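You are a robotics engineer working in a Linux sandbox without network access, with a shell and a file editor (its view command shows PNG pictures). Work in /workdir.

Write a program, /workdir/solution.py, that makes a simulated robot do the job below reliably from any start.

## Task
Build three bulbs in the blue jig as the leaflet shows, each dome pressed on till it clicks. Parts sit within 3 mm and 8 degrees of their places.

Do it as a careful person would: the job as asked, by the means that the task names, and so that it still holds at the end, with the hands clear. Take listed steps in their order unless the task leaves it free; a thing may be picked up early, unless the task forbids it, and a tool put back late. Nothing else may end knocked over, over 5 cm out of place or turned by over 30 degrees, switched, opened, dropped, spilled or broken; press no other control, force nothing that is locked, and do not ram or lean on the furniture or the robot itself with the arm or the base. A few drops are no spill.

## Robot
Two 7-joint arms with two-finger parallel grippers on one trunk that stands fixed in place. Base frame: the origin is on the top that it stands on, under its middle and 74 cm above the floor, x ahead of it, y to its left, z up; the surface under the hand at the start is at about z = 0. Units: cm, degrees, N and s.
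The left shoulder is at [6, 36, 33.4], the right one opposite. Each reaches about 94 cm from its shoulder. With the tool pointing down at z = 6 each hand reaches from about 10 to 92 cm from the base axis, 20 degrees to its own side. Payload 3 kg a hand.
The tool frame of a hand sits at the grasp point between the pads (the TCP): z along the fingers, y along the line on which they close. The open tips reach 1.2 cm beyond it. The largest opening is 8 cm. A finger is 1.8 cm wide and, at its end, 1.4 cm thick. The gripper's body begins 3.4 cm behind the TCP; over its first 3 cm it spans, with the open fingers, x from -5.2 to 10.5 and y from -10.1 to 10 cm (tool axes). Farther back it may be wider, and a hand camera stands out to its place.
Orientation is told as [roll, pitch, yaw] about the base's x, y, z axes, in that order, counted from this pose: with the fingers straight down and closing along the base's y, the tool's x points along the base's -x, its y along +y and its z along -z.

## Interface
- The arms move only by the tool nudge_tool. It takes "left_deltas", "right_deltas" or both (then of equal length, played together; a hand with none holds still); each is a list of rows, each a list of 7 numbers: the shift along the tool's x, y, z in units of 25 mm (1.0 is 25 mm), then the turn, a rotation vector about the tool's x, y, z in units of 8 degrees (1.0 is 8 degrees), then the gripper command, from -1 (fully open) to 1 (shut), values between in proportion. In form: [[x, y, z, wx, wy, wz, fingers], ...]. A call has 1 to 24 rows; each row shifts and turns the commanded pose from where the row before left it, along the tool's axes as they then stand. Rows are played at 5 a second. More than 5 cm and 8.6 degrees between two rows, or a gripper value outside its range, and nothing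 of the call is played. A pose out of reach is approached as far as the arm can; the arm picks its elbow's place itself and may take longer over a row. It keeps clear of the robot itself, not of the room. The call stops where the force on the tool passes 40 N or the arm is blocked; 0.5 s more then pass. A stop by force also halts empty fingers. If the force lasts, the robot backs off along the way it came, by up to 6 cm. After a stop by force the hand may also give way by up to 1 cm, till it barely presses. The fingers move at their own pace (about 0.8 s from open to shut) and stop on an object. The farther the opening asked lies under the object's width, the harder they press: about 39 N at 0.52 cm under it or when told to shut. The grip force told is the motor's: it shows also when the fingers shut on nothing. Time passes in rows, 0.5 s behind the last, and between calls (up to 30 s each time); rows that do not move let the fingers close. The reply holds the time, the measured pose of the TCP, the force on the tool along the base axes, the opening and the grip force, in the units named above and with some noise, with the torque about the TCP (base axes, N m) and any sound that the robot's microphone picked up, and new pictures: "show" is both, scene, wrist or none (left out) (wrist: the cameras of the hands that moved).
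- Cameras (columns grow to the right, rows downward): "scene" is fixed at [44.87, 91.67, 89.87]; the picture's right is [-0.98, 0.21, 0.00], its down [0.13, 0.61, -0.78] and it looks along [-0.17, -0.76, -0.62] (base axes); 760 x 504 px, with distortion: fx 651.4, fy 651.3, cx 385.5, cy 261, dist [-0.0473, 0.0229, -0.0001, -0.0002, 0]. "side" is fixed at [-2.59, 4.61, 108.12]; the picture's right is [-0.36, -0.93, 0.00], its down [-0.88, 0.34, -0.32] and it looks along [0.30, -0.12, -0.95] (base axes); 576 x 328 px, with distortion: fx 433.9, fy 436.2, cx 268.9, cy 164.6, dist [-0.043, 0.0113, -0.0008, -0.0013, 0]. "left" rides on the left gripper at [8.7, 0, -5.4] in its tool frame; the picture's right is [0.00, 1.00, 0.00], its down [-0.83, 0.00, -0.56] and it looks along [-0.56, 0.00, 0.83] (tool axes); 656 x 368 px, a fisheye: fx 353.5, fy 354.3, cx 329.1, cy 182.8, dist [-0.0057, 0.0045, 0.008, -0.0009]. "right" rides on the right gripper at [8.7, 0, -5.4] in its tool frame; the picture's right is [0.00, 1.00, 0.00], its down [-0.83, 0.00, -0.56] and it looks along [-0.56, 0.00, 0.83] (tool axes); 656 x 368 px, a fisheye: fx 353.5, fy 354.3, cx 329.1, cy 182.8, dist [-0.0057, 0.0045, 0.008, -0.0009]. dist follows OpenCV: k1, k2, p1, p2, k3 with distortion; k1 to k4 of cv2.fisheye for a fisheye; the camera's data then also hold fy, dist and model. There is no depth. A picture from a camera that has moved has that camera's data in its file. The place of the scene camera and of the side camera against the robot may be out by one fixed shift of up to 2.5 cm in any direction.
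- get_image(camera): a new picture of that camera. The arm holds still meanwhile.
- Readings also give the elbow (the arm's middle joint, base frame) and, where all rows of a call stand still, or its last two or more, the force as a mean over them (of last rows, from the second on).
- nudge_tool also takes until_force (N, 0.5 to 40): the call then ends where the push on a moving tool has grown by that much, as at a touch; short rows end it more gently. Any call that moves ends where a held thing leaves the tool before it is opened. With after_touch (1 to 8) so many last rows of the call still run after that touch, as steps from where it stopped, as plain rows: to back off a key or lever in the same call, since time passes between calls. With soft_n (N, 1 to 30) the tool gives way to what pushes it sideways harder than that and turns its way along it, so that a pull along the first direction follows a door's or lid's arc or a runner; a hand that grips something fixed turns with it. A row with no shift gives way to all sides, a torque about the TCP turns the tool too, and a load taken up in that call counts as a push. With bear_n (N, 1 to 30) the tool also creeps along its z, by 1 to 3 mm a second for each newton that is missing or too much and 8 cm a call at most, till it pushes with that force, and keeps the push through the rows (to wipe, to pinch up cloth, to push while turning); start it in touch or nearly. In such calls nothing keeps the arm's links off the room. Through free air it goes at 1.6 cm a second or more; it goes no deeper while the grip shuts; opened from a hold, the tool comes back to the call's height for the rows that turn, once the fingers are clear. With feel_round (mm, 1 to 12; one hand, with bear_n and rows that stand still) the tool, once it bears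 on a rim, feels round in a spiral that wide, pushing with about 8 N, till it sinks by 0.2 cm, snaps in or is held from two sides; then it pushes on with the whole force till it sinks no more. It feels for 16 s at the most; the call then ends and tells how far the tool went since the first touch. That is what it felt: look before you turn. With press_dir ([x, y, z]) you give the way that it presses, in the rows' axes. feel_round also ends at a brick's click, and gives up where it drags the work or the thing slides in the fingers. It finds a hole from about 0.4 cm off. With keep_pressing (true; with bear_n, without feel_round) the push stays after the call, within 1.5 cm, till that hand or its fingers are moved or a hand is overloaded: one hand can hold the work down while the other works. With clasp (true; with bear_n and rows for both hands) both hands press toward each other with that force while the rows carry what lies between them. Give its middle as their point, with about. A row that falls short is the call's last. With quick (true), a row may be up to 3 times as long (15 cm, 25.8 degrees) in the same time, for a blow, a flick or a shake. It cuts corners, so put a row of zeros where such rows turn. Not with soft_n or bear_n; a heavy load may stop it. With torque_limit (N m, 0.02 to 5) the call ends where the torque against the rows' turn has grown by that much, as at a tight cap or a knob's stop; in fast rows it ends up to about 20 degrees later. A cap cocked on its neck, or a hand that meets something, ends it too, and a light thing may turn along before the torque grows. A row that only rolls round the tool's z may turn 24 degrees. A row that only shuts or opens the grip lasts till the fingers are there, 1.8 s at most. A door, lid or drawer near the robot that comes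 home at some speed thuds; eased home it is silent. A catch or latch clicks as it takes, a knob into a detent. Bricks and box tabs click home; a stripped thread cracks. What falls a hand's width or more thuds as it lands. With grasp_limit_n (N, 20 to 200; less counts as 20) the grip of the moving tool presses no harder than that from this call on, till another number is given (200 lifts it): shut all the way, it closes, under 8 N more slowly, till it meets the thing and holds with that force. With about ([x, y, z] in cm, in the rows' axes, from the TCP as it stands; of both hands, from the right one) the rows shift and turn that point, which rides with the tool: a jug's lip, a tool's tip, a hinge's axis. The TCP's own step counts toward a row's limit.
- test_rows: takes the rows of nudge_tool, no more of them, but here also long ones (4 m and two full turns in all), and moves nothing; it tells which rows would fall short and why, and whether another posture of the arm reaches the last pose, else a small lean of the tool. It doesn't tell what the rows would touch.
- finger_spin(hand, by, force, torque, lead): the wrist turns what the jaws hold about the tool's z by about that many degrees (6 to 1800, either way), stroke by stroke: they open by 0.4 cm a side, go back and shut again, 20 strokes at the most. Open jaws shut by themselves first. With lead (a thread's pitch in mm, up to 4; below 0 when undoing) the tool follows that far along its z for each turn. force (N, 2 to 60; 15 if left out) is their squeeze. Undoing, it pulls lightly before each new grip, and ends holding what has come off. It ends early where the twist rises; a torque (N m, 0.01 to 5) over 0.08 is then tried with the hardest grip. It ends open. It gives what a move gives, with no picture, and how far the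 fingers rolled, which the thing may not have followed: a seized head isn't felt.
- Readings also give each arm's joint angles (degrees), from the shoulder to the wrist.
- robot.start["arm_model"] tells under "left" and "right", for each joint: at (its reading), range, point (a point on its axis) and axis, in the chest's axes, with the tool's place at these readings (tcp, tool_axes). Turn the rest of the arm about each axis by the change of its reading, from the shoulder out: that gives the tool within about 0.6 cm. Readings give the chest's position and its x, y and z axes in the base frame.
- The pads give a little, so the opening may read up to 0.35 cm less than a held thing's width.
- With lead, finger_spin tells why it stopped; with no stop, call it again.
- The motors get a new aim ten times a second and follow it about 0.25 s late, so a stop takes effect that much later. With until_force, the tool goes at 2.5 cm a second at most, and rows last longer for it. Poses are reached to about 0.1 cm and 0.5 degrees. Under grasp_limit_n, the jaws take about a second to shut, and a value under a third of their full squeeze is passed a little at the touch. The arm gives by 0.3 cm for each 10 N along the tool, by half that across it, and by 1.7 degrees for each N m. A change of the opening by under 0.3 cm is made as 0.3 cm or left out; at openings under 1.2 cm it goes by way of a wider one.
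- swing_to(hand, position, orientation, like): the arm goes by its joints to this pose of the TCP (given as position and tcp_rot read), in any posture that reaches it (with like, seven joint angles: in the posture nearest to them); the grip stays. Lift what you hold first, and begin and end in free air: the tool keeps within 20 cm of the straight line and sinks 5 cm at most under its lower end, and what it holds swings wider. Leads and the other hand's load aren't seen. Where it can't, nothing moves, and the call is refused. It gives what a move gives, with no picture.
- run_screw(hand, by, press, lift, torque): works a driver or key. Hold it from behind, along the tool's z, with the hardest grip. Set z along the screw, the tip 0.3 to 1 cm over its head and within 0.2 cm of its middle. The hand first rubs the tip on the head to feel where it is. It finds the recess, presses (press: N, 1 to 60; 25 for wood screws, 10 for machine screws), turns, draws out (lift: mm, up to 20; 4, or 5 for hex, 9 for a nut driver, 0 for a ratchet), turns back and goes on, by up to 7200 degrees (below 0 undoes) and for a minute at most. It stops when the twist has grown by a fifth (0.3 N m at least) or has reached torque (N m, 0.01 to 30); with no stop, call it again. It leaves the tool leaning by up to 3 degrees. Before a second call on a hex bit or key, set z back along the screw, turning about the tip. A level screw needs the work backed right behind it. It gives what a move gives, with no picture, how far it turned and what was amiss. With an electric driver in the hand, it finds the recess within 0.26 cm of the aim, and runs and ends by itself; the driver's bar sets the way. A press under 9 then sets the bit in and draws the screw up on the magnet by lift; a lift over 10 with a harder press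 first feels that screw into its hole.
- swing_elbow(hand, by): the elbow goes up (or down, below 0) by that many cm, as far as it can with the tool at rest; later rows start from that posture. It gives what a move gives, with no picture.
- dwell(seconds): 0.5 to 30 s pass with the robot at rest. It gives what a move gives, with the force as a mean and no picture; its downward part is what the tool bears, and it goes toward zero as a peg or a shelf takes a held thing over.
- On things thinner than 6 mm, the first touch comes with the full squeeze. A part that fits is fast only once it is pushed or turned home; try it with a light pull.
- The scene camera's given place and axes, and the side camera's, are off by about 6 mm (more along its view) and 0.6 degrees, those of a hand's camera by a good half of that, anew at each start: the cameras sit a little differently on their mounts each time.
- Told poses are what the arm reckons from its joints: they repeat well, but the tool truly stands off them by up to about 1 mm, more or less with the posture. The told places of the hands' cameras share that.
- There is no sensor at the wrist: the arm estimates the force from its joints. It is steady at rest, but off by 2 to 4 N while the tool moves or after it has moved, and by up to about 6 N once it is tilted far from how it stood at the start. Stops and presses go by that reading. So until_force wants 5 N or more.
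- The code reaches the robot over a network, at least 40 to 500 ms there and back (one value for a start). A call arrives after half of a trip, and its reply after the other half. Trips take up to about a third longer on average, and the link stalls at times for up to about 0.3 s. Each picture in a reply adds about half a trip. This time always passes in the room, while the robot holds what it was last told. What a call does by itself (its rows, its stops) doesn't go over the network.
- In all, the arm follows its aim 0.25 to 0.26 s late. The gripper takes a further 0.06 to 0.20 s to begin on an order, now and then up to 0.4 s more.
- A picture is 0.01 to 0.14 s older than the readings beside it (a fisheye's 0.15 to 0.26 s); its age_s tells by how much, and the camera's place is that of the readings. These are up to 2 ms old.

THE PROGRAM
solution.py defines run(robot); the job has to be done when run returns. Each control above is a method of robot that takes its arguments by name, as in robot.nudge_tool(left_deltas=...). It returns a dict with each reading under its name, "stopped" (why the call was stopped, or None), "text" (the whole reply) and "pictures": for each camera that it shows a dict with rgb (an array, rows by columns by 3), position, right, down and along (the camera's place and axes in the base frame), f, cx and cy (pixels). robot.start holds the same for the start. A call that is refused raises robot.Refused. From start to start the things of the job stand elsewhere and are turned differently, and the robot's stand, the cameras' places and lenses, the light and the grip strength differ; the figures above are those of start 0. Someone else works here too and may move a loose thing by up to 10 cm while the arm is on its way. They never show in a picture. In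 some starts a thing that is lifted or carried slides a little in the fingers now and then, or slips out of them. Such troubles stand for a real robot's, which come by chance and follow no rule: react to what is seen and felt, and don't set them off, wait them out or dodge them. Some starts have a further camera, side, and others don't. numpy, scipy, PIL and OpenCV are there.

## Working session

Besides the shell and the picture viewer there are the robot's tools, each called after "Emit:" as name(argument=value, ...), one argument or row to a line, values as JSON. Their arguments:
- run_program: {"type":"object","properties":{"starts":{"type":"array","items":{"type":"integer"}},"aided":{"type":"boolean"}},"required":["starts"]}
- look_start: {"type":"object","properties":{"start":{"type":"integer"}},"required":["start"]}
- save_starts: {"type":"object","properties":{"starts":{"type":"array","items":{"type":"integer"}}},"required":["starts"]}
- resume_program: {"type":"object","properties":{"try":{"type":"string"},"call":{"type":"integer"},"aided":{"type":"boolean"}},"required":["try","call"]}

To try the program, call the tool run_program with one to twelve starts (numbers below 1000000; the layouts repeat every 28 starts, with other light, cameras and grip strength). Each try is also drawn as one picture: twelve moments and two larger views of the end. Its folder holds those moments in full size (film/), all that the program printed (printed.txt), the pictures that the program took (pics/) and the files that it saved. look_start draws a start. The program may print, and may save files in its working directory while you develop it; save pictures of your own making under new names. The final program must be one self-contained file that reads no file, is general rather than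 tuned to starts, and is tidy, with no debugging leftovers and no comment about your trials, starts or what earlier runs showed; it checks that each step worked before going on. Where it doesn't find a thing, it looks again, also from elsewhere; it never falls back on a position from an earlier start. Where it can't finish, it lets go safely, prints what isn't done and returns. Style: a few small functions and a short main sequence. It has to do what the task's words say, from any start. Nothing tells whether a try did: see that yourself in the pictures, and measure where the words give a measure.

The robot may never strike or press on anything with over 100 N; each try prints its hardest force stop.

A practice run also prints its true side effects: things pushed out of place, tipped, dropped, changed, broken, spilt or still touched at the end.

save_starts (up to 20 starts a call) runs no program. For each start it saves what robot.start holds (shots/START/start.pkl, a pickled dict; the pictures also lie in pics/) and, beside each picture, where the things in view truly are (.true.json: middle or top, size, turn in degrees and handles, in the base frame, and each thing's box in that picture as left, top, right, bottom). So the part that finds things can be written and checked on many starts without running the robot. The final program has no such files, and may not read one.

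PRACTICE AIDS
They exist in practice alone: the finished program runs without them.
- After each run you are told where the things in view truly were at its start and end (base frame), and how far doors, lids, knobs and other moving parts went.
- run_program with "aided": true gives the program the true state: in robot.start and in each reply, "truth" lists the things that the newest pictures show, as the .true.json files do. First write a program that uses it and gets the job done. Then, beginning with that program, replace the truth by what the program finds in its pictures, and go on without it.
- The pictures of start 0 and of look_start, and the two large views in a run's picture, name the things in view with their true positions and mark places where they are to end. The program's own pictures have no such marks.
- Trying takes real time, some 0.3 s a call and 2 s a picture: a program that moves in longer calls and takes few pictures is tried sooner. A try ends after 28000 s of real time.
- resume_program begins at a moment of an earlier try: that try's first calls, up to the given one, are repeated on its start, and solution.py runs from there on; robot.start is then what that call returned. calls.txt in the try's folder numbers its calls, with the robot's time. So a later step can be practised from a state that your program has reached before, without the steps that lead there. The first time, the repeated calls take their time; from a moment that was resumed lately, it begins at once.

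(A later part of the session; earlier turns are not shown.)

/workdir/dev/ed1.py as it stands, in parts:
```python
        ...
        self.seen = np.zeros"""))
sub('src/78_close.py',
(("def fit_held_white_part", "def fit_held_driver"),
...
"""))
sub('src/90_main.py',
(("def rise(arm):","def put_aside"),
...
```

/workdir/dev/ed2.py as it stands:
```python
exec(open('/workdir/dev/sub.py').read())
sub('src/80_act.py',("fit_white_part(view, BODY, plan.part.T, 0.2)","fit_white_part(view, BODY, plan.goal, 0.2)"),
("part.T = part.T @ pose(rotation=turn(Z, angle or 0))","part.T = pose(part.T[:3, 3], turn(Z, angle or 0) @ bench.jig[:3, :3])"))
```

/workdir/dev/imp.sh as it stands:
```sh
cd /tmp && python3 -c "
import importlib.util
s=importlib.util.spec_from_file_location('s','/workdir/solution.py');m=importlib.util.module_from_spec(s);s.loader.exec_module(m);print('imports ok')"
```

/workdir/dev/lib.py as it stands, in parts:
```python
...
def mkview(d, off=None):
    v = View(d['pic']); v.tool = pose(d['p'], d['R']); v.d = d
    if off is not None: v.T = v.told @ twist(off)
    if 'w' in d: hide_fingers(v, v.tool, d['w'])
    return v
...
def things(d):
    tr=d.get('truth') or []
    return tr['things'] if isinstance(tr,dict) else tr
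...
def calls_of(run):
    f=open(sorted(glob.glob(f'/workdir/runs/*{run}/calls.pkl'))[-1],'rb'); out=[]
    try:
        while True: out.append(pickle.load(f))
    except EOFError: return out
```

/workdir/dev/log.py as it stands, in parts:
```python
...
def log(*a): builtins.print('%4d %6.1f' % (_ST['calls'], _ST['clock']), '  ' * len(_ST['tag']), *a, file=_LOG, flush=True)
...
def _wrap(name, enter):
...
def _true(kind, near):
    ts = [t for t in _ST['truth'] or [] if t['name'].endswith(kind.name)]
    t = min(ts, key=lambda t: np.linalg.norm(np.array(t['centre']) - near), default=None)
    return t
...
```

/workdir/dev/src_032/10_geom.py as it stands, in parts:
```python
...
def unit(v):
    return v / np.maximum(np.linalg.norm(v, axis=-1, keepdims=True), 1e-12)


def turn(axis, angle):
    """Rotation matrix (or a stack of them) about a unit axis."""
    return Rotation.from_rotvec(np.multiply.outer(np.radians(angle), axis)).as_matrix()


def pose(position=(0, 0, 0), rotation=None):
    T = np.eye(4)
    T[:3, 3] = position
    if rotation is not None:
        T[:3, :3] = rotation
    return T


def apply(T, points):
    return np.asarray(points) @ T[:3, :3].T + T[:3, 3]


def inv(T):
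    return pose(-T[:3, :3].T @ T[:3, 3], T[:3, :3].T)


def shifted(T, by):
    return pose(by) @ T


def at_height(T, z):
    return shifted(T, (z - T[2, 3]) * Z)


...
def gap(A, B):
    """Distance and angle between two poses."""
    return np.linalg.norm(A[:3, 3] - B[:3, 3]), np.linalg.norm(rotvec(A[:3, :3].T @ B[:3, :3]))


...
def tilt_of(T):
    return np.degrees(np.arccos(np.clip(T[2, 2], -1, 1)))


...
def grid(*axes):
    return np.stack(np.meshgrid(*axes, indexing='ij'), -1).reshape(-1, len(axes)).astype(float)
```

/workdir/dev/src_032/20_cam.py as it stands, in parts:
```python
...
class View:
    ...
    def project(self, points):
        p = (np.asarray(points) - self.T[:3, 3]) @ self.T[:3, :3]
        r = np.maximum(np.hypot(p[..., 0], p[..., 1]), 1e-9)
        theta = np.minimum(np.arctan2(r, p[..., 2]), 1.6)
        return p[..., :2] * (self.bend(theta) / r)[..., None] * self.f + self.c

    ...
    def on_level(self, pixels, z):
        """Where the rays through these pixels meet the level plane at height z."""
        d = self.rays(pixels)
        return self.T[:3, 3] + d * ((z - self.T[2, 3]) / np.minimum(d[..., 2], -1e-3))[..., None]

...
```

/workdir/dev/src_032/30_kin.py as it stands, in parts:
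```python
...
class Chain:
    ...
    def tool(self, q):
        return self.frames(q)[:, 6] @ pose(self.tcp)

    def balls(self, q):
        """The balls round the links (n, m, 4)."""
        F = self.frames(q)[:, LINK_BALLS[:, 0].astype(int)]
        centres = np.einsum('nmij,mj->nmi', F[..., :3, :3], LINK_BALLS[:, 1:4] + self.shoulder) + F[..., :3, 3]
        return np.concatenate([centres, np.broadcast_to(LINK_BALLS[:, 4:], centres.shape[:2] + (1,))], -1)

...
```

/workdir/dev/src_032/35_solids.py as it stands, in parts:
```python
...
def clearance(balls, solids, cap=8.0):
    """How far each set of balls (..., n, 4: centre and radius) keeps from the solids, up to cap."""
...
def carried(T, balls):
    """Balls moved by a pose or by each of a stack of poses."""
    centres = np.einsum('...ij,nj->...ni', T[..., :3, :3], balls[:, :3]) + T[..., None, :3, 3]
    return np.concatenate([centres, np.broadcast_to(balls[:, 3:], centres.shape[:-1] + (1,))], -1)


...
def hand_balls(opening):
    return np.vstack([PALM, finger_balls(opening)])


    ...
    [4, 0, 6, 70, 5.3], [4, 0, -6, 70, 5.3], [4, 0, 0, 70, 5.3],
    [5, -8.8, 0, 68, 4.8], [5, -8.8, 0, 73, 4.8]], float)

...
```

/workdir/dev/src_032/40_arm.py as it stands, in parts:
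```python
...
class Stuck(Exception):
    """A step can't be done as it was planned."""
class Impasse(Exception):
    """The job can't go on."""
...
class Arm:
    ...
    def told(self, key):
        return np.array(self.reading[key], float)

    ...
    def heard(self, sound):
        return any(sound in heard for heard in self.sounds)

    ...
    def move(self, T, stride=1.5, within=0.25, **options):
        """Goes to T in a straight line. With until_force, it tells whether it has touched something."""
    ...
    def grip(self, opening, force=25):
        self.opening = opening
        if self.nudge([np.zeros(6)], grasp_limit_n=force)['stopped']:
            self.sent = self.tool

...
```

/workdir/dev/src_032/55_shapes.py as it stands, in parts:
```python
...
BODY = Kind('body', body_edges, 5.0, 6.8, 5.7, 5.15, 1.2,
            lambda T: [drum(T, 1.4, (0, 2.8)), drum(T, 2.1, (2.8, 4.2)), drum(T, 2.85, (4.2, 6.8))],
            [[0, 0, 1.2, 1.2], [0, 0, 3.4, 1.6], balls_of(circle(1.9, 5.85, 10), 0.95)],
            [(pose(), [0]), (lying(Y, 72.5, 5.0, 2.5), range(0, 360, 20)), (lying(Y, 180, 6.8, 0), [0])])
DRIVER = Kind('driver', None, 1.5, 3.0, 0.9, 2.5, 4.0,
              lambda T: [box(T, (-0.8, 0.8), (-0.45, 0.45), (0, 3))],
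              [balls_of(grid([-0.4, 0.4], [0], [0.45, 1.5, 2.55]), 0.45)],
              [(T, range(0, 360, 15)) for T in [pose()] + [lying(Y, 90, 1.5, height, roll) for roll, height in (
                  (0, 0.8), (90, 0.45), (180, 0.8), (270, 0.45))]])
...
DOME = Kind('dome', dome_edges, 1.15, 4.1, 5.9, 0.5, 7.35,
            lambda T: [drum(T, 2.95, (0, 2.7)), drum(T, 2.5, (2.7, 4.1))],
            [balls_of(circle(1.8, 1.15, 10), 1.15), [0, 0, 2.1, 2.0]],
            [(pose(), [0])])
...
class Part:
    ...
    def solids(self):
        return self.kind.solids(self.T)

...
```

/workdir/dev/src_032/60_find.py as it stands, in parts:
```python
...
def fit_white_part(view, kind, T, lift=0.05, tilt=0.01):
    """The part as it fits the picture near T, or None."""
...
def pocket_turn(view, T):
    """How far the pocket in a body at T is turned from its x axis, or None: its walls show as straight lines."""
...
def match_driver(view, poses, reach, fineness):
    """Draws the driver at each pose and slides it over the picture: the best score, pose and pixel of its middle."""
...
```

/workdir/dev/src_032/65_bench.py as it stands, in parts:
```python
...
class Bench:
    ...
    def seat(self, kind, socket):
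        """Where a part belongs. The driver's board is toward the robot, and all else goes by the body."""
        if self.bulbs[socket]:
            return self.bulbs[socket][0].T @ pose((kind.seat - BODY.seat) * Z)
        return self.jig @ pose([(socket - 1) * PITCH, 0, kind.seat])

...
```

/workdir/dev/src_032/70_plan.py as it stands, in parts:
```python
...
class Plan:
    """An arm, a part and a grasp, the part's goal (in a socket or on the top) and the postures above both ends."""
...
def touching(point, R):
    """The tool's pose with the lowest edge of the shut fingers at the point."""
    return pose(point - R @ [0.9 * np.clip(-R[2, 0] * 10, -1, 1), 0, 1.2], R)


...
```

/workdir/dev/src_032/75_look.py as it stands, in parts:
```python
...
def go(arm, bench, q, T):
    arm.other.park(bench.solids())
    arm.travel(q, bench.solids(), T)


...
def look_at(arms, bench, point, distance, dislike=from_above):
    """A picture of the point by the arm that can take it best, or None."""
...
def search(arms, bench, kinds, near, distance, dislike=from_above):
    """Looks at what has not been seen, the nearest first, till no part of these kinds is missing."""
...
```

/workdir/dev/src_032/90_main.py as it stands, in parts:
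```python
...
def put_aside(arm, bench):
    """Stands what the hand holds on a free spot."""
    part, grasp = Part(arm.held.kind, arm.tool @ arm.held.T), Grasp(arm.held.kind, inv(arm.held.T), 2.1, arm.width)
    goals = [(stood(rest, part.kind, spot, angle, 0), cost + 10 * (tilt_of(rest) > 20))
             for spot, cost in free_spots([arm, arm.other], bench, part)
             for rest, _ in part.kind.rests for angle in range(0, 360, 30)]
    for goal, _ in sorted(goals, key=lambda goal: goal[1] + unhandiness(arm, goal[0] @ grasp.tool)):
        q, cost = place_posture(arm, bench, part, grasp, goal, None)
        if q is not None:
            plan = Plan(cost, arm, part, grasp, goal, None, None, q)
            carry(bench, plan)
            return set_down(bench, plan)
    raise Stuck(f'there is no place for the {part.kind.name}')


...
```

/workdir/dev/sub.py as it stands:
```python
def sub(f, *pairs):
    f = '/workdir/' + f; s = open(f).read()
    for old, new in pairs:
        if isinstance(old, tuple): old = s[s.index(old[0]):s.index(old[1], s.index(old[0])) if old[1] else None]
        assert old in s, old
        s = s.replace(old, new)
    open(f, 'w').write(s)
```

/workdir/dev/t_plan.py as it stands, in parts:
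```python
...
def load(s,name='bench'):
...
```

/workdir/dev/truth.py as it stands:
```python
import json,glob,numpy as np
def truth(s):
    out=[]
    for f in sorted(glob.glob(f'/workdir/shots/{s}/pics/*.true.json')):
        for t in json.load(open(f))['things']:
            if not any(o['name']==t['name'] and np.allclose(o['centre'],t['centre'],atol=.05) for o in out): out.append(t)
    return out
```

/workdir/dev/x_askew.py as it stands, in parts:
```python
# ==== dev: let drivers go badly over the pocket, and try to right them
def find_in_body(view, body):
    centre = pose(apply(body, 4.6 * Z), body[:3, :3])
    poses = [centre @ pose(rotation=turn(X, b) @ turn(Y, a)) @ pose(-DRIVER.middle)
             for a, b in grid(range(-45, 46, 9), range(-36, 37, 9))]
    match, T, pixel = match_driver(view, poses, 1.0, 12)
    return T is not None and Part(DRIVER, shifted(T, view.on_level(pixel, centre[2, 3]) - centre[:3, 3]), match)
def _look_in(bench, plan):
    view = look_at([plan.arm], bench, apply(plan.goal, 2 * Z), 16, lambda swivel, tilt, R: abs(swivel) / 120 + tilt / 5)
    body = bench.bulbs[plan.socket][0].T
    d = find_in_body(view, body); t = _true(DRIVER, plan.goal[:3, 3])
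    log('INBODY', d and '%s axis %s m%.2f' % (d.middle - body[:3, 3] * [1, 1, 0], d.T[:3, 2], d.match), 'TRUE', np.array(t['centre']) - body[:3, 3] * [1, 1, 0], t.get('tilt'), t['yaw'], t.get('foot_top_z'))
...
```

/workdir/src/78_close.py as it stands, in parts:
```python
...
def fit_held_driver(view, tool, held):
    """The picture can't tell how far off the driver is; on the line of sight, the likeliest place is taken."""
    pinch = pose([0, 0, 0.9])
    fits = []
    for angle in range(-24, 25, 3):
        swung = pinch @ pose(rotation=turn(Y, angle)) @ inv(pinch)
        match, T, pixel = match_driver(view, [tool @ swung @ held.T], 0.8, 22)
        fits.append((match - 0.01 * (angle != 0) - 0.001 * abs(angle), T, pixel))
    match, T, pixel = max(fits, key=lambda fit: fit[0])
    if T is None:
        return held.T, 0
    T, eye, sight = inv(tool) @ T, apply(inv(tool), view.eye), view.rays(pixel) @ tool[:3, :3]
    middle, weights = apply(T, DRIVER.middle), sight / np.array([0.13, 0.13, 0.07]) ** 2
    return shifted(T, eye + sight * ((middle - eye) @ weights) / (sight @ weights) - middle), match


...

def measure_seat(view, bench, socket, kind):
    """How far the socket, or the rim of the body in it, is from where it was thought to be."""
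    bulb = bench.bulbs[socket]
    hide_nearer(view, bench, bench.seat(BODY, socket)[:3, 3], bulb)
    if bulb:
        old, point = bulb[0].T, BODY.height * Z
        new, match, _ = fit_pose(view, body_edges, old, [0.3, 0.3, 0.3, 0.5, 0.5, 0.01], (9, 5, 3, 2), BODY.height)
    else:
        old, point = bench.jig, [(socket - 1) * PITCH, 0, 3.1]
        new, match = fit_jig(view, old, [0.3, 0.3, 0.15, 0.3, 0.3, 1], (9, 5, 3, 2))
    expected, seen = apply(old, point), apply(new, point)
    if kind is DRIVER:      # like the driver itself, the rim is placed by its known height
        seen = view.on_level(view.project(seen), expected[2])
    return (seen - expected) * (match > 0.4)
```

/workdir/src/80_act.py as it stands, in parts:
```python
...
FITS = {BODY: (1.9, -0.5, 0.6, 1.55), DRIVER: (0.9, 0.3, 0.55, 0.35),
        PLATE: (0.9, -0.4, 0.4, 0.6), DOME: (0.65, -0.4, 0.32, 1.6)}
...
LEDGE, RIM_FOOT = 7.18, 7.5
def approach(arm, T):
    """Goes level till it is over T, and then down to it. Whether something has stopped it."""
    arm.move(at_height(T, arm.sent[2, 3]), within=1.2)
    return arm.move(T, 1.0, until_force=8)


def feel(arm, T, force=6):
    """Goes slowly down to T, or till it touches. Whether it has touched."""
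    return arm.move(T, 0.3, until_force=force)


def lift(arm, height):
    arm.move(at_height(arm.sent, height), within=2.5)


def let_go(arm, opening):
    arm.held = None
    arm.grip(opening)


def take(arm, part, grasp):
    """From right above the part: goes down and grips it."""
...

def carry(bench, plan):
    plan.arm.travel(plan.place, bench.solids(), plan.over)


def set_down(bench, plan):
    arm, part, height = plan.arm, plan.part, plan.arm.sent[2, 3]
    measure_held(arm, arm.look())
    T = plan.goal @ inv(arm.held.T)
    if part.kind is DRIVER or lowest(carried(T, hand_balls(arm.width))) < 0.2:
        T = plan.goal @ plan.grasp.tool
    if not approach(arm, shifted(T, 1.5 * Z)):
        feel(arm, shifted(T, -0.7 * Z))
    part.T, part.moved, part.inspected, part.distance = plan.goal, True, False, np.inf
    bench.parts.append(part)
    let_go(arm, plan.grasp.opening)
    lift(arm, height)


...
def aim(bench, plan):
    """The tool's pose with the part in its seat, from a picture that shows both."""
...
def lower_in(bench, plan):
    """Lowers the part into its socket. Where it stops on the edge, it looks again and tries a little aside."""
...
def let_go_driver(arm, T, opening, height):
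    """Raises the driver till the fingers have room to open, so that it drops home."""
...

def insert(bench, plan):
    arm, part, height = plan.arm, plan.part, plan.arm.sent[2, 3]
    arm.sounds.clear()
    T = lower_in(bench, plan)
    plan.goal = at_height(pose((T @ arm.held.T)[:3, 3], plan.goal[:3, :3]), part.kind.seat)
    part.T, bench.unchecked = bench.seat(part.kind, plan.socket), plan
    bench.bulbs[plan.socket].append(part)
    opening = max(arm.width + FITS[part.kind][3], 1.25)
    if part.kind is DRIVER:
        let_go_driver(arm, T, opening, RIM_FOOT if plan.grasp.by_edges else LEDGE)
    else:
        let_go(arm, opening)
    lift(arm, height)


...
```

```bash
cd /workdir; cat > /tmp/q.py <<'EOF'
__name__='x'
exec(open('/workdir/dev/t_plan.py').read())
for s,run in ((173,'026_start173'),(176,'027_start176'),(204,'032_start204')):
    arms,b,d=load(s); L,R=arms; S=b.solids()
    cs=calls_of(run)
    for i,(c,a,r) in enumerate(cs):
        if '40 N' in str(r.get('stopped')):
            arm=R if 'right' in r['stopped'] else L
            q=np.array(r[arm.name+'_joint angles'])[None]
            lk=arm.chain.balls(q)[0]
            extra=lk[20]+(lk[20]-lk[21])*0.56*np.array([1,1,1,0])
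            hb=carried(arm.chain.tool(q),hand_balls(5))
            f=lambda B:(lambda cl:'%.1f(%d)'%(min(cl),np.argmin(cl)))([clearance(B,[s],30) for s in S])
            print(run,i,c,q[0],'links',f(lk[7:]),'extra',f(extra[None]),'hand',f(hb[0]))
EOF
python3 /tmp/q.py; grep -n "LINK_BALLS\|\.balls(" src/*.py | cut -c1-150
```

```text
026_start173 195 swing_to [   2.8   -8.3   -8.1  134.8  -59.9   35.  -102.1] links 10.1(0) extra 13.6(0) hand 1.2(0)
026_start173 218 swing_to [-16.9  17.6  -3.6 108.  -15.5  68.  -59.6] links -1.6(0) extra -2.4(0) hand -1.2(0)
026_start173 219 dwell [-17.   17.   -3.6 109.3 -15.4  66.3 -59.4] links -1.1(0) extra -1.9(0) hand -0.9(0)
027_start176 71 swing_to [ 63.7  43.1 -59.1 107.7  38.5 120.3 -35.3] links 2.1(16) extra 0.9(16) hand 6.3(16)
032_start204 69 swing_to [ 63.5  43.  -58.6 107.5  37.9 120.1 -35.4] links 2.0(16) extra 0.8(16) hand 6.2(16)
src/30_kin.py:36:        F = self.frames(q)[:, LINK_BALLS[:, 0].astype(int)]
src/30_kin.py:37:        centres = np.einsum('nmij,mj->nmi', F[..., :3, :3], LINK_BALLS[:, 1:4] + self.shoulder) + F[..., :3, 3]
src/30_kin.py:38:        return np.concatenate([centres, np.broadcast_to(LINK_BALLS[:, 4:], centres.shape[:2] + (1,))], -1)
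src/35_solids.py:67:LINK_BALLS = np.array([
src/40_arm.py:114:        view.hide_balls(np.vstack([self.chain.balls(self.joints)[0, :15], self.other.balls(self.other.joints)]))
src/40_arm.py:126:        return np.vstack([self.chain.balls(q)[0], hand, balls_of(self.chain.tool(q)[:, :3, 3], 5)])
src/40_arm.py:130:        links = self.chain.balls(q)
src/40_arm.py:131:        fore = np.concatenate([links[:, LINK_BALLS[:, 0] >= 4], carried(self.chain.tool(q), hand)], 1)
src/40_arm.py:134:                       apart(bulky, links[:, LINK_BALLS[:, 0] <= 1]) - 3,
src/40_arm.py:135:                       apart(np.concatenate([links[:, 5:13], bulky], 1), self.other.balls(other)[None]) - 4.5], 0)
src/40_arm.py:324:        others = np.vstack([self.chain.balls(q)[0, :13], self.other.balls(PARKED)])
```

```bash
cd /workdir; cat > /tmp/e.py <<'EOF'
exec(open('/workdir/dev/sub.py').read())
sub('src/35_solids.py',("    [5, -8.8, 0, 68, 4.8], [5, -8.8, 0, 73, 4.8]], float)","    [5, -8.8, 0, 68, 4.8], [5, -8.8, 0, 73, 4.8], [5, -8.8, 0, 65, 4.9]], float)"))
sub('src/78_close.py',("""    middle, weights = apply(T, DRIVER.middle), sight / np.array([0.13, 0.13, 0.07]) ** 2
""","""    eye -= 0.06 * X         # its colours show a little toward the camera
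    middle, weights = apply(T, DRIVER.middle), sight / np.array([0.13, 0.13, 0.07]) ** 2
"""),
("""def measure_seat(""",'''def find_in_body(view, body):
    """The driver as it stands or leans in the body at this pose, or None."""
    centre = body @ pose(4.6 * Z)
    poses = [centre @ pose(rotation=turn(X, b) @ turn(Y, a)) @ pose(-DRIVER.middle)
             for a, b in grid(range(-45, 46, 9), range(-36, 37, 9))]
    match, T, pixel = match_driver(view, poses, 1.0, 12)
    return Part(DRIVER, shifted(T, view.on_level(pixel, centre[2, 3]) - centre[:3, 3]), match) if match > 0.5 else None


def measure_seat('''))
sub('src/80_act.py',
(("def insert(bench, plan):",None),'''def count_in(bench, plan):
    plan.part.T, bench.unchecked = bench.seat(plan.part.kind, plan.socket), plan
    bench.bulbs[plan.socket].append(plan.part)


def count_out(bench, plan):
    bench.unchecked = None
    bench.bulbs[plan.socket].pop()


def insert(bench, plan):
    arm, part, height = plan.arm, plan.part, plan.arm.sent[2, 3]
    T = lower_in(bench, plan)
    plan.goal = at_height(pose((T @ arm.held.T)[:3, 3], plan.goal[:3, :3]), part.kind.seat)
    count_in(bench, plan)
    opening = max(arm.width + FITS[part.kind][3], 1.25)
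    if part.kind is DRIVER:
        let_go_driver(arm, T, opening, RIM_FOOT if plan.grasp.by_edges else LEDGE)
    else:
        let_go(arm, opening)
    lift(arm, height)


def fit(bench, plan):
    """Brings the held part to its socket. If it slips out right there, it may have fallen in."""
    arm = plan.arm
    arm.sounds.clear()
    try:
        carry(bench, plan)
        insert(bench, plan)
    except Stuck:
        near = np.linalg.norm((arm.tool - plan.goal)[:2, 3]) < 8
        if near and not arm.holds and not bench.unchecked and plan.part.kind is not BODY:
            count_in(bench, plan)
        raise


def shut_fingers_over(bench, plan):
    """Brings the shut fingers over the part that was put in. The tool's pose in which they touch its top."""
    arm, kind = plan.arm, plan.part.kind
    if gap(arm.sent, plan.over)[0] > 3 or gap(arm.sent, plan.over)[1] > 15:
        go(arm, bench, plan.place, plan.over)
    arm.grip(0)
    if arm.width > 0.5:
        arm.held = Part(kind, inv(plan.grasp.tool))
        count_out(bench, plan)
        raise Stuck(f'the {kind.name} has stuck to the fingers')
    return touching(apply(plan.goal, kind.height * Z), arm.sent[:3, :3])


def press(bench, plan):
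    """Presses on the part with shut fingers, on a dome till it clicks. How far it stands above its seat."""
    arm, T = plan.arm, shut_fingers_over(bench, plan)
    touched = approach(arm, shifted(T, 0.7 * Z))
    for force in () if touched else (20, 28, 34) if plan.part.kind is DOME else (6,):
        touched = feel(arm, shifted(T, -(0.3 + force / 25) * Z), force)
        if arm.heard('snap') or abs(arm.tool[2, 3] - T[2, 3]) > 0.3:
            break
    proud = arm.tool[2, 3] - T[2, 3] if touched else -1.0
    lift(arm, plan.over[2, 3])
    return proud


def stroke_upright(bench, plan, driver):
    """Draws the top of a leaning driver toward the middle, so that it drops into its pocket."""
    arm, out = plan.arm, unit((apply(driver.T, DRIVER.height * Z) - plan.goal[:3, 3]) * [1, 1, 0])
    T = shifted(shut_fingers_over(bench, plan), 0.8 * out)
    if approach(arm, shifted(T, 1.3 * Z)) or feel(arm, shifted(T, -0.5 * Z)):
        arm.move(shifted(arm.sent, -1.5 * out), 0.08, within=3, bear_n=5)
        arm.sent = arm.tool
    lift(arm, plan.over[2, 3])


def looks_into(bench, plan):
    """Pictures of the inside of the body in the socket, the nearest first."""
    def dislike(swivel, tilt, R):
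        return abs(swivel) / 120 + tilt / 5

    point = apply(bench.seat(BODY, plan.socket), 4.4 * Z)
    return filter(None, (look_at([plan.arm], bench, point, distance, dislike) for distance in (16, 22, 30)))


def body_in_socket(bench, plan):
    """How far the seated body's pins are turned from the jig's line, or None if it isn't there."""
    for view in looks_into(bench, plan):
        body = fit_white_part(view, BODY, plan.goal, 0.2)
        angle = body and pocket_turn(view, body.T)
        if angle is not None and np.linalg.norm(body.middle - plan.part.middle) < 0.6:
            return angle
    return None


def settle_driver(bench, plan):
    """Looks and feels whether the driver is home in its pocket, and rights it if it leans."""
    for attempt in range(8):
        view = next(looks_into(bench, plan), None)
        driver = view and find_in_body(view, bench.seat(BODY, plan.socket))
        leans = driver and tilt_of(driver.T) > 14
        if (not leans or attempt > 2) and abs(press(bench, plan)) < 0.2:
            bench.unchecked = None
            return
        if not driver:
            count_out(bench, plan)
            raise Stuck("the driver isn't in its body")
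        stroke_upright(bench, plan, driver)
    raise Impasse('a driver has jammed in its body')


def check(bench, plan):
    """Makes sure that the part last put in sits right, and takes it out again if it doesn't."""
    arm, part = plan.arm, plan.part
    if part.kind is DRIVER:
        return settle_driver(bench, plan)
    if part.kind is BODY:
        angle = body_in_socket(bench, plan)
        part.T = pose(part.T[:3, 3], turn(Z, angle or 0) @ bench.jig[:3, :3])
        sits, proud = angle is not None and abs(angle) < 4, 0
    else:
        proud = press(bench, plan)
        sits = arm.heard('snap') if part.kind is DOME else abs(proud) < 0.25
    if sits:
        bench.unchecked = None
        return
    arm.grip(plan.grasp.opening if part.kind.width > 2 else 1.9)
    go(arm, bench, plan.place, plan.over)
    count_out(bench, plan)
    part.T = shifted(plan.goal, max(proud, 0) / 2 * Z)
    take(arm, part, plan.grasp)
    raise Stuck(f"the {part.kind.name} doesn't sit right")
'''),
("""def set_down(bench, plan):
    arm, part, height = plan.arm, plan.part, plan.arm.sent[2, 3]
""","""def set_down(bench, plan):
    carry(bench, plan)
    arm, part, height = plan.arm, plan.part, plan.arm.sent[2, 3]
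"""))
sub('src/90_main.py',("""        carry(bench, plan)
        (set_down if plan.socket is None else insert)(bench, plan)""","""        (set_down if plan.socket is None else fit)(bench, plan)"""),
("""            plan = Plan(cost, arm, part, grasp, goal, None, None, q)
            carry(bench, plan)
            return set_down(bench, plan)""","""            return set_down(bench, Plan(cost, arm, part, grasp, goal, None, None, q))"""))
EOF
python3 /tmp/e.py; grep -n "def fit(" src/*.py dev/log.py; grep -n "\bfit\b" src/*.py | cut -c1-140; cat dev/sub.py; sed -n '/^def count_in/,/^def count_out/p' src/80_act.py
```

```text
src/80_act.py:156:def fit(bench, plan):
src/60_find.py:204:        fits = [fit_driver(view, T) for match, T in fits if match > max(fit[0] for fit in fits) - 0.06]
src/78_close.py:51:    match, T, pixel = max(fits, key=lambda fit: fit[0])
src/80_act.py:156:def fit(bench, plan):
src/90_main.py:52:        (set_down if plan.socket is None else fit)(bench, plan)
def sub(f, *pairs):
    f = '/workdir/' + f; s = open(f).read()
    for old, new in pairs:
        if isinstance(old, tuple): old = s[s.index(old[0]):s.index(old[1], s.index(old[0])) if old[1] else None]
        assert old in s, old
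        s = s.replace(old, new)
    open(f, 'w').write(s)
def count_in(bench, plan):
    plan.part.T, bench.unchecked = bench.seat(plan.part.kind, plan.socket), plan
    bench.bulbs[plan.socket].append(plan.part)


def count_out(bench, plan):
```

```bash
cd /workdir; sed -i 's/^def fit(bench, plan):/def put_in(bench, plan):/' src/80_act.py; sed -i 's/(set_down if plan.socket is None else fit)/(set_down if plan.socket is None else put_in)/' src/90_main.py
cat > /tmp/q.py <<'EOF'
exec(open('/workdir/dev/lib.py').read())
out=[]
for d in sorted(glob.glob('/workdir/runs/032_*'))+sorted(glob.glob('/workdir/runs/029_*')):
    r=[]
    for f in sorted(glob.glob(d+'/v*.pkl')):
        D=pickle.load(open(f,'rb'))
        if D['tag']!='check': continue
        v=mkview(D); v.T=v.told@D['mount']
        bs=[t for t in things(D) if t['name'].endswith('body') and abs(t['centre'][2]-4.6)<.1]
        t=min(bs,key=lambda t:np.linalg.norm(v.project(np.array(t['centre']))-[329,183]))
        body=pose(np.array(t['centre'])-3.4*Z,turn(Z,-90))
        centre = body @ pose(4.6 * Z)
        poses = [centre @ pose(rotation=turn(X, b) @ turn(Y, a)) @ pose(-DRIVER.middle) for a, b in grid(range(-45, 46, 9), range(-36, 37, 9))]
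        r.append(match_driver(v, poses, 1.0, 12)[0])
    print(d[-3:],np.round(r,2))
EOF
python3 /tmp/q.py
```

```text
194 [0.39 0.45 0.3 ]
195 [0.   0.09 0.08 0.  ]
197 [0.28 0.35 0.38 0.3 ]
198 [0.02 0.01 0.12]
199 [0.   0.02 0.  ]
200 [0.   0.   0.14]
202 [0. 0. 0.]
203 [0. 0. 0.]
204 [0.   0.   0.01]
205 [0.   0.   0.01]
206 [0.04 0.01 0.3 ]
207 [0.   0.01 0.01]
183 [0.12 0.   0.   0.  ]
184 [0. 0. 0.]
185 [0.25 0.2  0.41]
187 [0. 0. 0.]
188 [0.   0.01 0.03]
189 [0.05 0.04 0.  ]
190 [0.03 0.   0.3 ]
192 [0.07 0.   0.  ]
208 [0.   0.   0.01]
210 [0.   0.28 0.17]
214 [0.03 0.05 0.04]
229 [0. 0. 0. 0.]
```

```bash
cd /workdir; sed -i 's/match) if match > 0.5 else None/match) if match > 0.55 else None/' src/78_close.py; awk 'length>120 {print FILENAME": "FNR}' src/*.py
cat > /tmp/e.py <<'EOF'
exec(open('/workdir/dev/sub.py').read())
sub('src/78_close.py',("""    return Part(DRIVER, shifted(T, view.on_level(pixel, centre[2, 3]) - centre[:3, 3]), match) if match > 0.55 else None
""","""    if match < 0.55:
        return None
    return Part(DRIVER, shifted(T, view.on_level(pixel, centre[2, 3]) - centre[:3, 3]), match)
"""))
EOF
python3 /tmp/e.py
cat >> dev/log.py <<'EOF'
_fib = find_in_body
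def find_in_body(view, body):
    d = _fib(view, body); t = _true(DRIVER, body[:3, 3] + 4 * Z) or dict(centre=[0, 0, 0], yaw=0)
    log('INBODY', d and '%s axis %s m%.2f' % (d.middle - body[:3, 3] * [1, 1, 0], d.T[:3, 2], d.match), 'TRUE', np.array(t['centre']) - body[:3, 3] * [1, 1, 0], t.get('tilt'), t['yaw'], t.get('foot_top_z'))
    return d
_wrap('stroke_upright', True)
EOF
cat > dev/x_askew.py <<'EOF'

# ==== dev: let drivers go badly over the pocket
_ins = insert; _rng = np.random.default_rng(int(time.time() * 1000) % 100000)
def insert(bench, plan):
    if plan.part.kind is not DRIVER: return _ins(bench, plan)
    arm, height = plan.arm, plan.arm.sent[2, 3]
    T = aim(bench, plan)
    h = _rng.choice([1.15, 1.15, 1.15, 2.5]); a = _rng.choice([0, 180, 90, 270, 90, 270, 45, 135]) + _rng.normal(0, 10)
    off = turn(Z, a) @ X * (_rng.uniform(.35, .55) if h < 2 else _rng.uniform(0.2, .4))
    log('STAGE h', h, 'off', off)
    approach(arm, shifted(T, h * Z + off)); let_go(arm, 1.3); lift(arm, height)
    count_in(bench, plan)
_sd = settle_driver
def settle_driver(bench, plan):
    try: _sd(bench, plan)
    except Impasse: log('GAVE UP'); bench.unchecked = None
_fa2 = fit_all
def fit_all(arms, bench, kind):
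    if kind in (BODY, DRIVER): _fa2(arms, bench, kind)
EOF
cat > dev/askew.py <<'EOF'
import glob,re,sys
for d in sorted(glob.glob(f'/workdir/runs/{sys.argv[1]}_start*')):
    out=''
    for l in open(d+'/log.txt'):
        if 'STAGE' in l:
            if out: print(out)
            out=d[-3:]+' '+re.sub(r'\s+',' ',l.split('STAGE')[1]).strip()[2:-6]+']'
        elif 'INBODY' in l:
            m=re.search(r'axis \[([^\]]*)\] m([\d.]+) TRUE \[([^\]]*)\] (\S+) (\S+) \[[\d.]+, ([\d.]+)',l)
            if not m: out+=' | ?'+l.split('INBODY')[1][:60].strip(); continue
            ax=[float(x) for x in m[1].split()]; p=[float(x) for x in m[3].split()]
            out+=' | e%+.0f,%+.0f m%s @%+.0f,%+.0f t%s y%.0f z%s'%(ax[0]*57,ax[1]*57,m[2][2:],p[0]*10,p[1]*10,m[4],float(m[5]),m[6])
        elif 'press =' in l: out+=' P%.2f'%float(l.split()[-1])
        elif 'GAVE UP' in l: out+=' GAVEUP'
        elif out and ('STUCK' in l): out+=' STUCK'
    print(out)
EOF
./mk.sh dev/log.py dev/x_askew.py && bash dev/imp.sh; (timeout 570 python3 dev/t_plan.py $(seq 56 69) > /tmp/p1.txt 2>&1 &) ; timeout 570 python3 dev/t_plan.py $(seq 70 83) > /tmp/p2.txt 2>&1; sleep 5; cat /tmp/p1.txt /tmp/p2.txt | cut -c1-230
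```

```text
imports ok
0 -13.0 boL2 boL1 boR6/18 drR2 drR4 dr[8 7]>[14 -13]L12/18 drL2 plL5/18 plR9/18 plR8 doL2 doL2 doR4 8s
1 -23.0 pl[19 -33]>[14 -11]L11/25 boL4 boL2 boR5 drL2 drL3 drR9 plL2 plL2 plR7 doL4/18 doR8 doR7 13s
2 7.0 boL1 boL2 bo[13 25]>[14 13]R9/32 boR2 drR2 drL2 drL2 plR2 plR5/18 do[39 -4]>[38 -17]L4 do[21 -9]>[18 -15]L4 pl[2 -24]>[46 -37]L14/32 plR1 doL2 doR2 doR5 19s
3 -3.0 dr[42 8]>[44 1]R4 boL4/18 boR2 boL1 drL1 drR2 drL6 plR5/18 plL2 plR1 doL2 doL3/18 doR5 8s
4 -13.0 dr[33 -5]>[36 11]L6 dr[16 4]>[12 15]R8 boL1 boL2 boL5 drL1 drL6 drL5 plR9/18 plR7 plR4 doL3 doL3 doR9 9s
5 -18.0 dr[31 -4]>[37 10]L4 boL4 boR8 boL5/18 drL2 drL2 dr[19 22]>[19 14]R13/18 drR9 plR6 plR6 pl[5 -23]>[35 6]L17/32 plL4/18 doL2 doL3 doR9 16s
6 -43.0 dr[35 -47]>[46 -69]R13 dr[35 -35]>[40 -13]L11 boR5 boR8 boR11/18 drR11 drR7 drR8 plR5 plR5 plR6 doR9 doR7 doR7 9s
7 7.0 dr[37 10]>[16 -13]L5 boR2 boR2 bo[15 25]>[14 13]R9/25 boR2 drL2 drL2 dr[43 48]>[44 27]L4 drR2 plR5/18 plL2 plR6 doR2 doR2 do[23 -38]>[18 -15]L9/25 doL2 16s
14 2.0 pl[12 2]>[37 8]R11/18 boR2 boL2 boL7 drR1 drR2 drL6 plR2 plL4 plL2 doL3 doL5 doL6/18 14s
15 -38.0 dr[21 -31]>[18 -14]L10/18 boL2 boR5 bo[5 -22]>[40 2]L13/25 boR6 drL4 drR9 drR7 plR8 plR5 plR5 doR6 doR7 doR10 9s
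16 -43.0 dr[17 -32]>[38 -5]L17/55 boR7 boR6 boR10/18 drR9 drR7 dr[53 -11]>[46 -3]R11 drR8 plR6 plR8 plR6 doR11/18 doR6 doR6 13s
17 -13.0 boL1 boL4/18 bo[34 33]>[34 11]R9/73 boL2 drR2 drR5 drL5 plL3 plL2 plR9/18 doL2 doR4 doR7 7s
18 -58.0 dr[30 -53]>[35 -80]R11 dr[29 -48]>[29 -88]R12 dr[22 -32]>[15 -14]L15/40 boR5 boR6 boR10/18 drR2 drR6 drR7 plR4 plR6 plR5 doR2 doR7 doR6 12s
19 -43.0 dr[44 -37]>[44 -1]R10 boR8 boL7/18 boR9/18 drR7 drR7 drR8 plR7 plR5 plR6 doR8 doR6 doR6 9s
20 -23.0 pl[18 -29]>[44 19]L9/25 boL2 boL5 boR5 drL2 drL2 drR8 plR7 plL2 plR5 doL2 doR6 doR8 6s
21 14.0 boR2 boR4/18 boR2 drL5 dr[10 47]>[40 56]L21/60 drL4 dr[9 55]>[46 60]L13/40 drL6 plR2 plR5/18 plR2 doR3 doR2 doR2 10s
22 -13.0 dr[23 1]>[40 9]L5 boL2 boR2 boL2 drR2 drR4 drL5 plL2 plL4 plR6 doR1 doR6 doR12/18 6s
23 -3.0 dr[22 3]>[18 17]R7 dr[32 13]>[42 17]L13/60 boR4 boL2 do[44 -10]>[42 1]R4 bo[37 -9]>[28 23]R10/33 boR2 drR2 drL1 drL5 plL3 plL3 pl[19 -38]>[46 -45]R14/50 plR1 doL1 doR2 doR6 13s
Traceback (most recent call last):
  File "/workdir/dev/t_plan.py", line 19, in <module>
    arms,b,d=load(s); out=[]; t0=time.process_time()
             ~~~~^^^
  File "/workdir/dev/t_plan.py", line 4, in load
    f=sorted(glob.glob(f'/workdir/runs/*_start{s}/{name}.pkl'))[-1]
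      ~~~~~~~~~~~~~~~~~~~~~~~~~~~~~~~~~~~~~~~~~~~~~~~~~~~~~~~~~^^^^
IndexError: list index out of range
```

```bash
cd /workdir; python3 - <<'EOF'
import glob,re
L={}
for f in sorted(glob.glob('runs/*/bench.pkl')):
    s=int(re.search(r'start(\d+)',f)[1]); L[s%28]=s
print(' '.join(str(L[k]) for k in sorted(L)))
open('dev/latest_benches.txt','w').write(' '.join(str(L[k]) for k in sorted(L)))
EOF
S=($(cat dev/latest_benches.txt)); (timeout 570 python3 dev/t_plan.py ${S[@]:8:6} > /tmp/p1.txt 2>&1 &) ; timeout 570 python3 dev/t_plan.py ${S[@]:24:4} > /tmp/p2.txt 2>&1; sleep 45; cat /tmp/p1.txt /tmp/p2.txt | cut -c1-250
```

```text
224 225 198 227 228 229 202 203 204 233 206 207 208 209 210 183 184 213 214 215 216 189 218 219 192 221 222 195
8 -43.0 pl[21 -44]>[32 -81]R16/18 dr[16 -51]>[16 -87]R18/18 dr[13 -27]>[46 -11]L21/40 boR5 boR5 boR6/18 drR7 drR7 drR7 plR9/18 plR7 plR5 doR9 doR7 doR6 20s
9 -13.0 boL1 boR2 boL2 drR2 drR5 dr[26 35]>[46 23]R9/18 drL2 plL2 plL5/18 plR6 doL2 doL4/18 doR5 9s
10 -13.0 boL2 boR2 boL2 drL3 drL2 drL6 plL5/18 plL3 pl[16 -44]>[46 -63]R19/50 plR6 doL2 doL6/18 doR7 8s
11 -53.0 dr[16 -44]>[24 -77]R15/55 boR3 boR6 boR7 drR2 drR11 dr[38 -11]>[46 -9]R17/60 drR7 plR9/18 plR10/18 plR5 doR7 doR7 doR7 14s
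12 -13.0 bo[19 -11]>[12 -13]L5 dr[23 -16]>[46 28]L16/90 10s boL2 boL1 boL2 drR4 dr[8 8]>[14 -13]L9/18 drL2 dr[46 29]>[46 21]L11/60 drL2 plL4/18 plR5 pl[11 -48]>[46 -63]R20/50 plR6 doL4/18 doR5 doR8 24s
13 -38.0 do[20 -43]>[46 2]R15/18 dr[45 -12]>[12 -12]L9 boL5/18 boR6 bo[42 -17]>[44 -64]R18/72 bo[46 -68]>[46 -68]R12/40 boR5 drL4 drR7 drR9 plR6 plR5 plR5 doL3 doR7 doR7 20s
8 -43.0 pl[22 -44]>[32 -81]R16/18 dr[17 -51]>[16 -87]R18/18 dr[13 -27]>[22 -15]L21/40 boR5 boR5 boR6/18 drR8 drR
9 -13.0 boL1 boR2 boL2 drR2 drL6 dr[26 35]>[34 11]R10/18 drL2 plL2 plL7/18 plR6 doL2 doL4/18 doR5 8s
10 -13.0 boL2 boR2 boL2 drL3 drL3 drL6 plL5/18 plL3 pl[16 -44]>[38 -63]R19/50 plR6 doL2 doL6/18 doR7 7s
11 -53.0 dr[16 -44]>[24 -77]R14/55 boR3 boR6 boR7 drR2 drR11 dr[38 -10]>[40 -13]R17/60 drR7 plR9/18 plR10/18 plR5 doR7 doR7 doR7 15s
12 -13.0 bo[19 -11]>[12 -13]L5 dr[23 -16]>[17 15]L18/90 boL2 boL1 boL2 drR2 dr[9 8]>[38 11]R7/18 drL2 dr[18 15]>[34 11]R12/60 drL2 plL4/18 plR5 pl[11 -48]>[34 11]R17/50 plL2 doL4/18 doR5 doR8 20s
13 -38.0 do[20 -43]>[40 2]R14/18 dr[45 -13]>[12 -12]L10 boL5/18 boR6 bo[41 -17]>[23 -12]L21/73 bo[28 -12]>[28 -4]L14/25 boR5 drL4 drR7 drR9 plR6 plR5 plR5 doL3 doR7 doR7 23s
24 -3.0 dr[12 -8]>[46 35]L8 boL2 boL1 bo[23 10]>[51 -47]R17/72 13s bo[46 -47]>[46 -49]R7/72 boR1 drL1 dr[11 20]>[12 13]R7 drR2 dr[18 25]>[12 13]R11/18 drR6 plR1 plL2 plL5/18 doL1 doL3 doR3 27s
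25 -13.0 dr[14 -8]>[12 -11]L6 boR2 boL1 boL5 drL3 drL2 drL2 plR6 plR4 plR6 doL3 doL4/18 doR9 8s
26 -3.0 boR2 boR2 boL1 drR2 dr[18 29]>[12 13]R9/25 drR2 dr[26 36]>[46 41]L14/18 drL1 plL5/18 plL4/18 plR1 doL4/18 doL2 doR2 13s
27 -23.0 dr[38 3]>[48 -70]R25/90 12s boL2 boL2 boR6 drL2 drL6 dr[46 -69]>[40 -73]R18/60 drR7 plR7 plR9/18 plR7 doL2 doL5/18 doR7 23s
```

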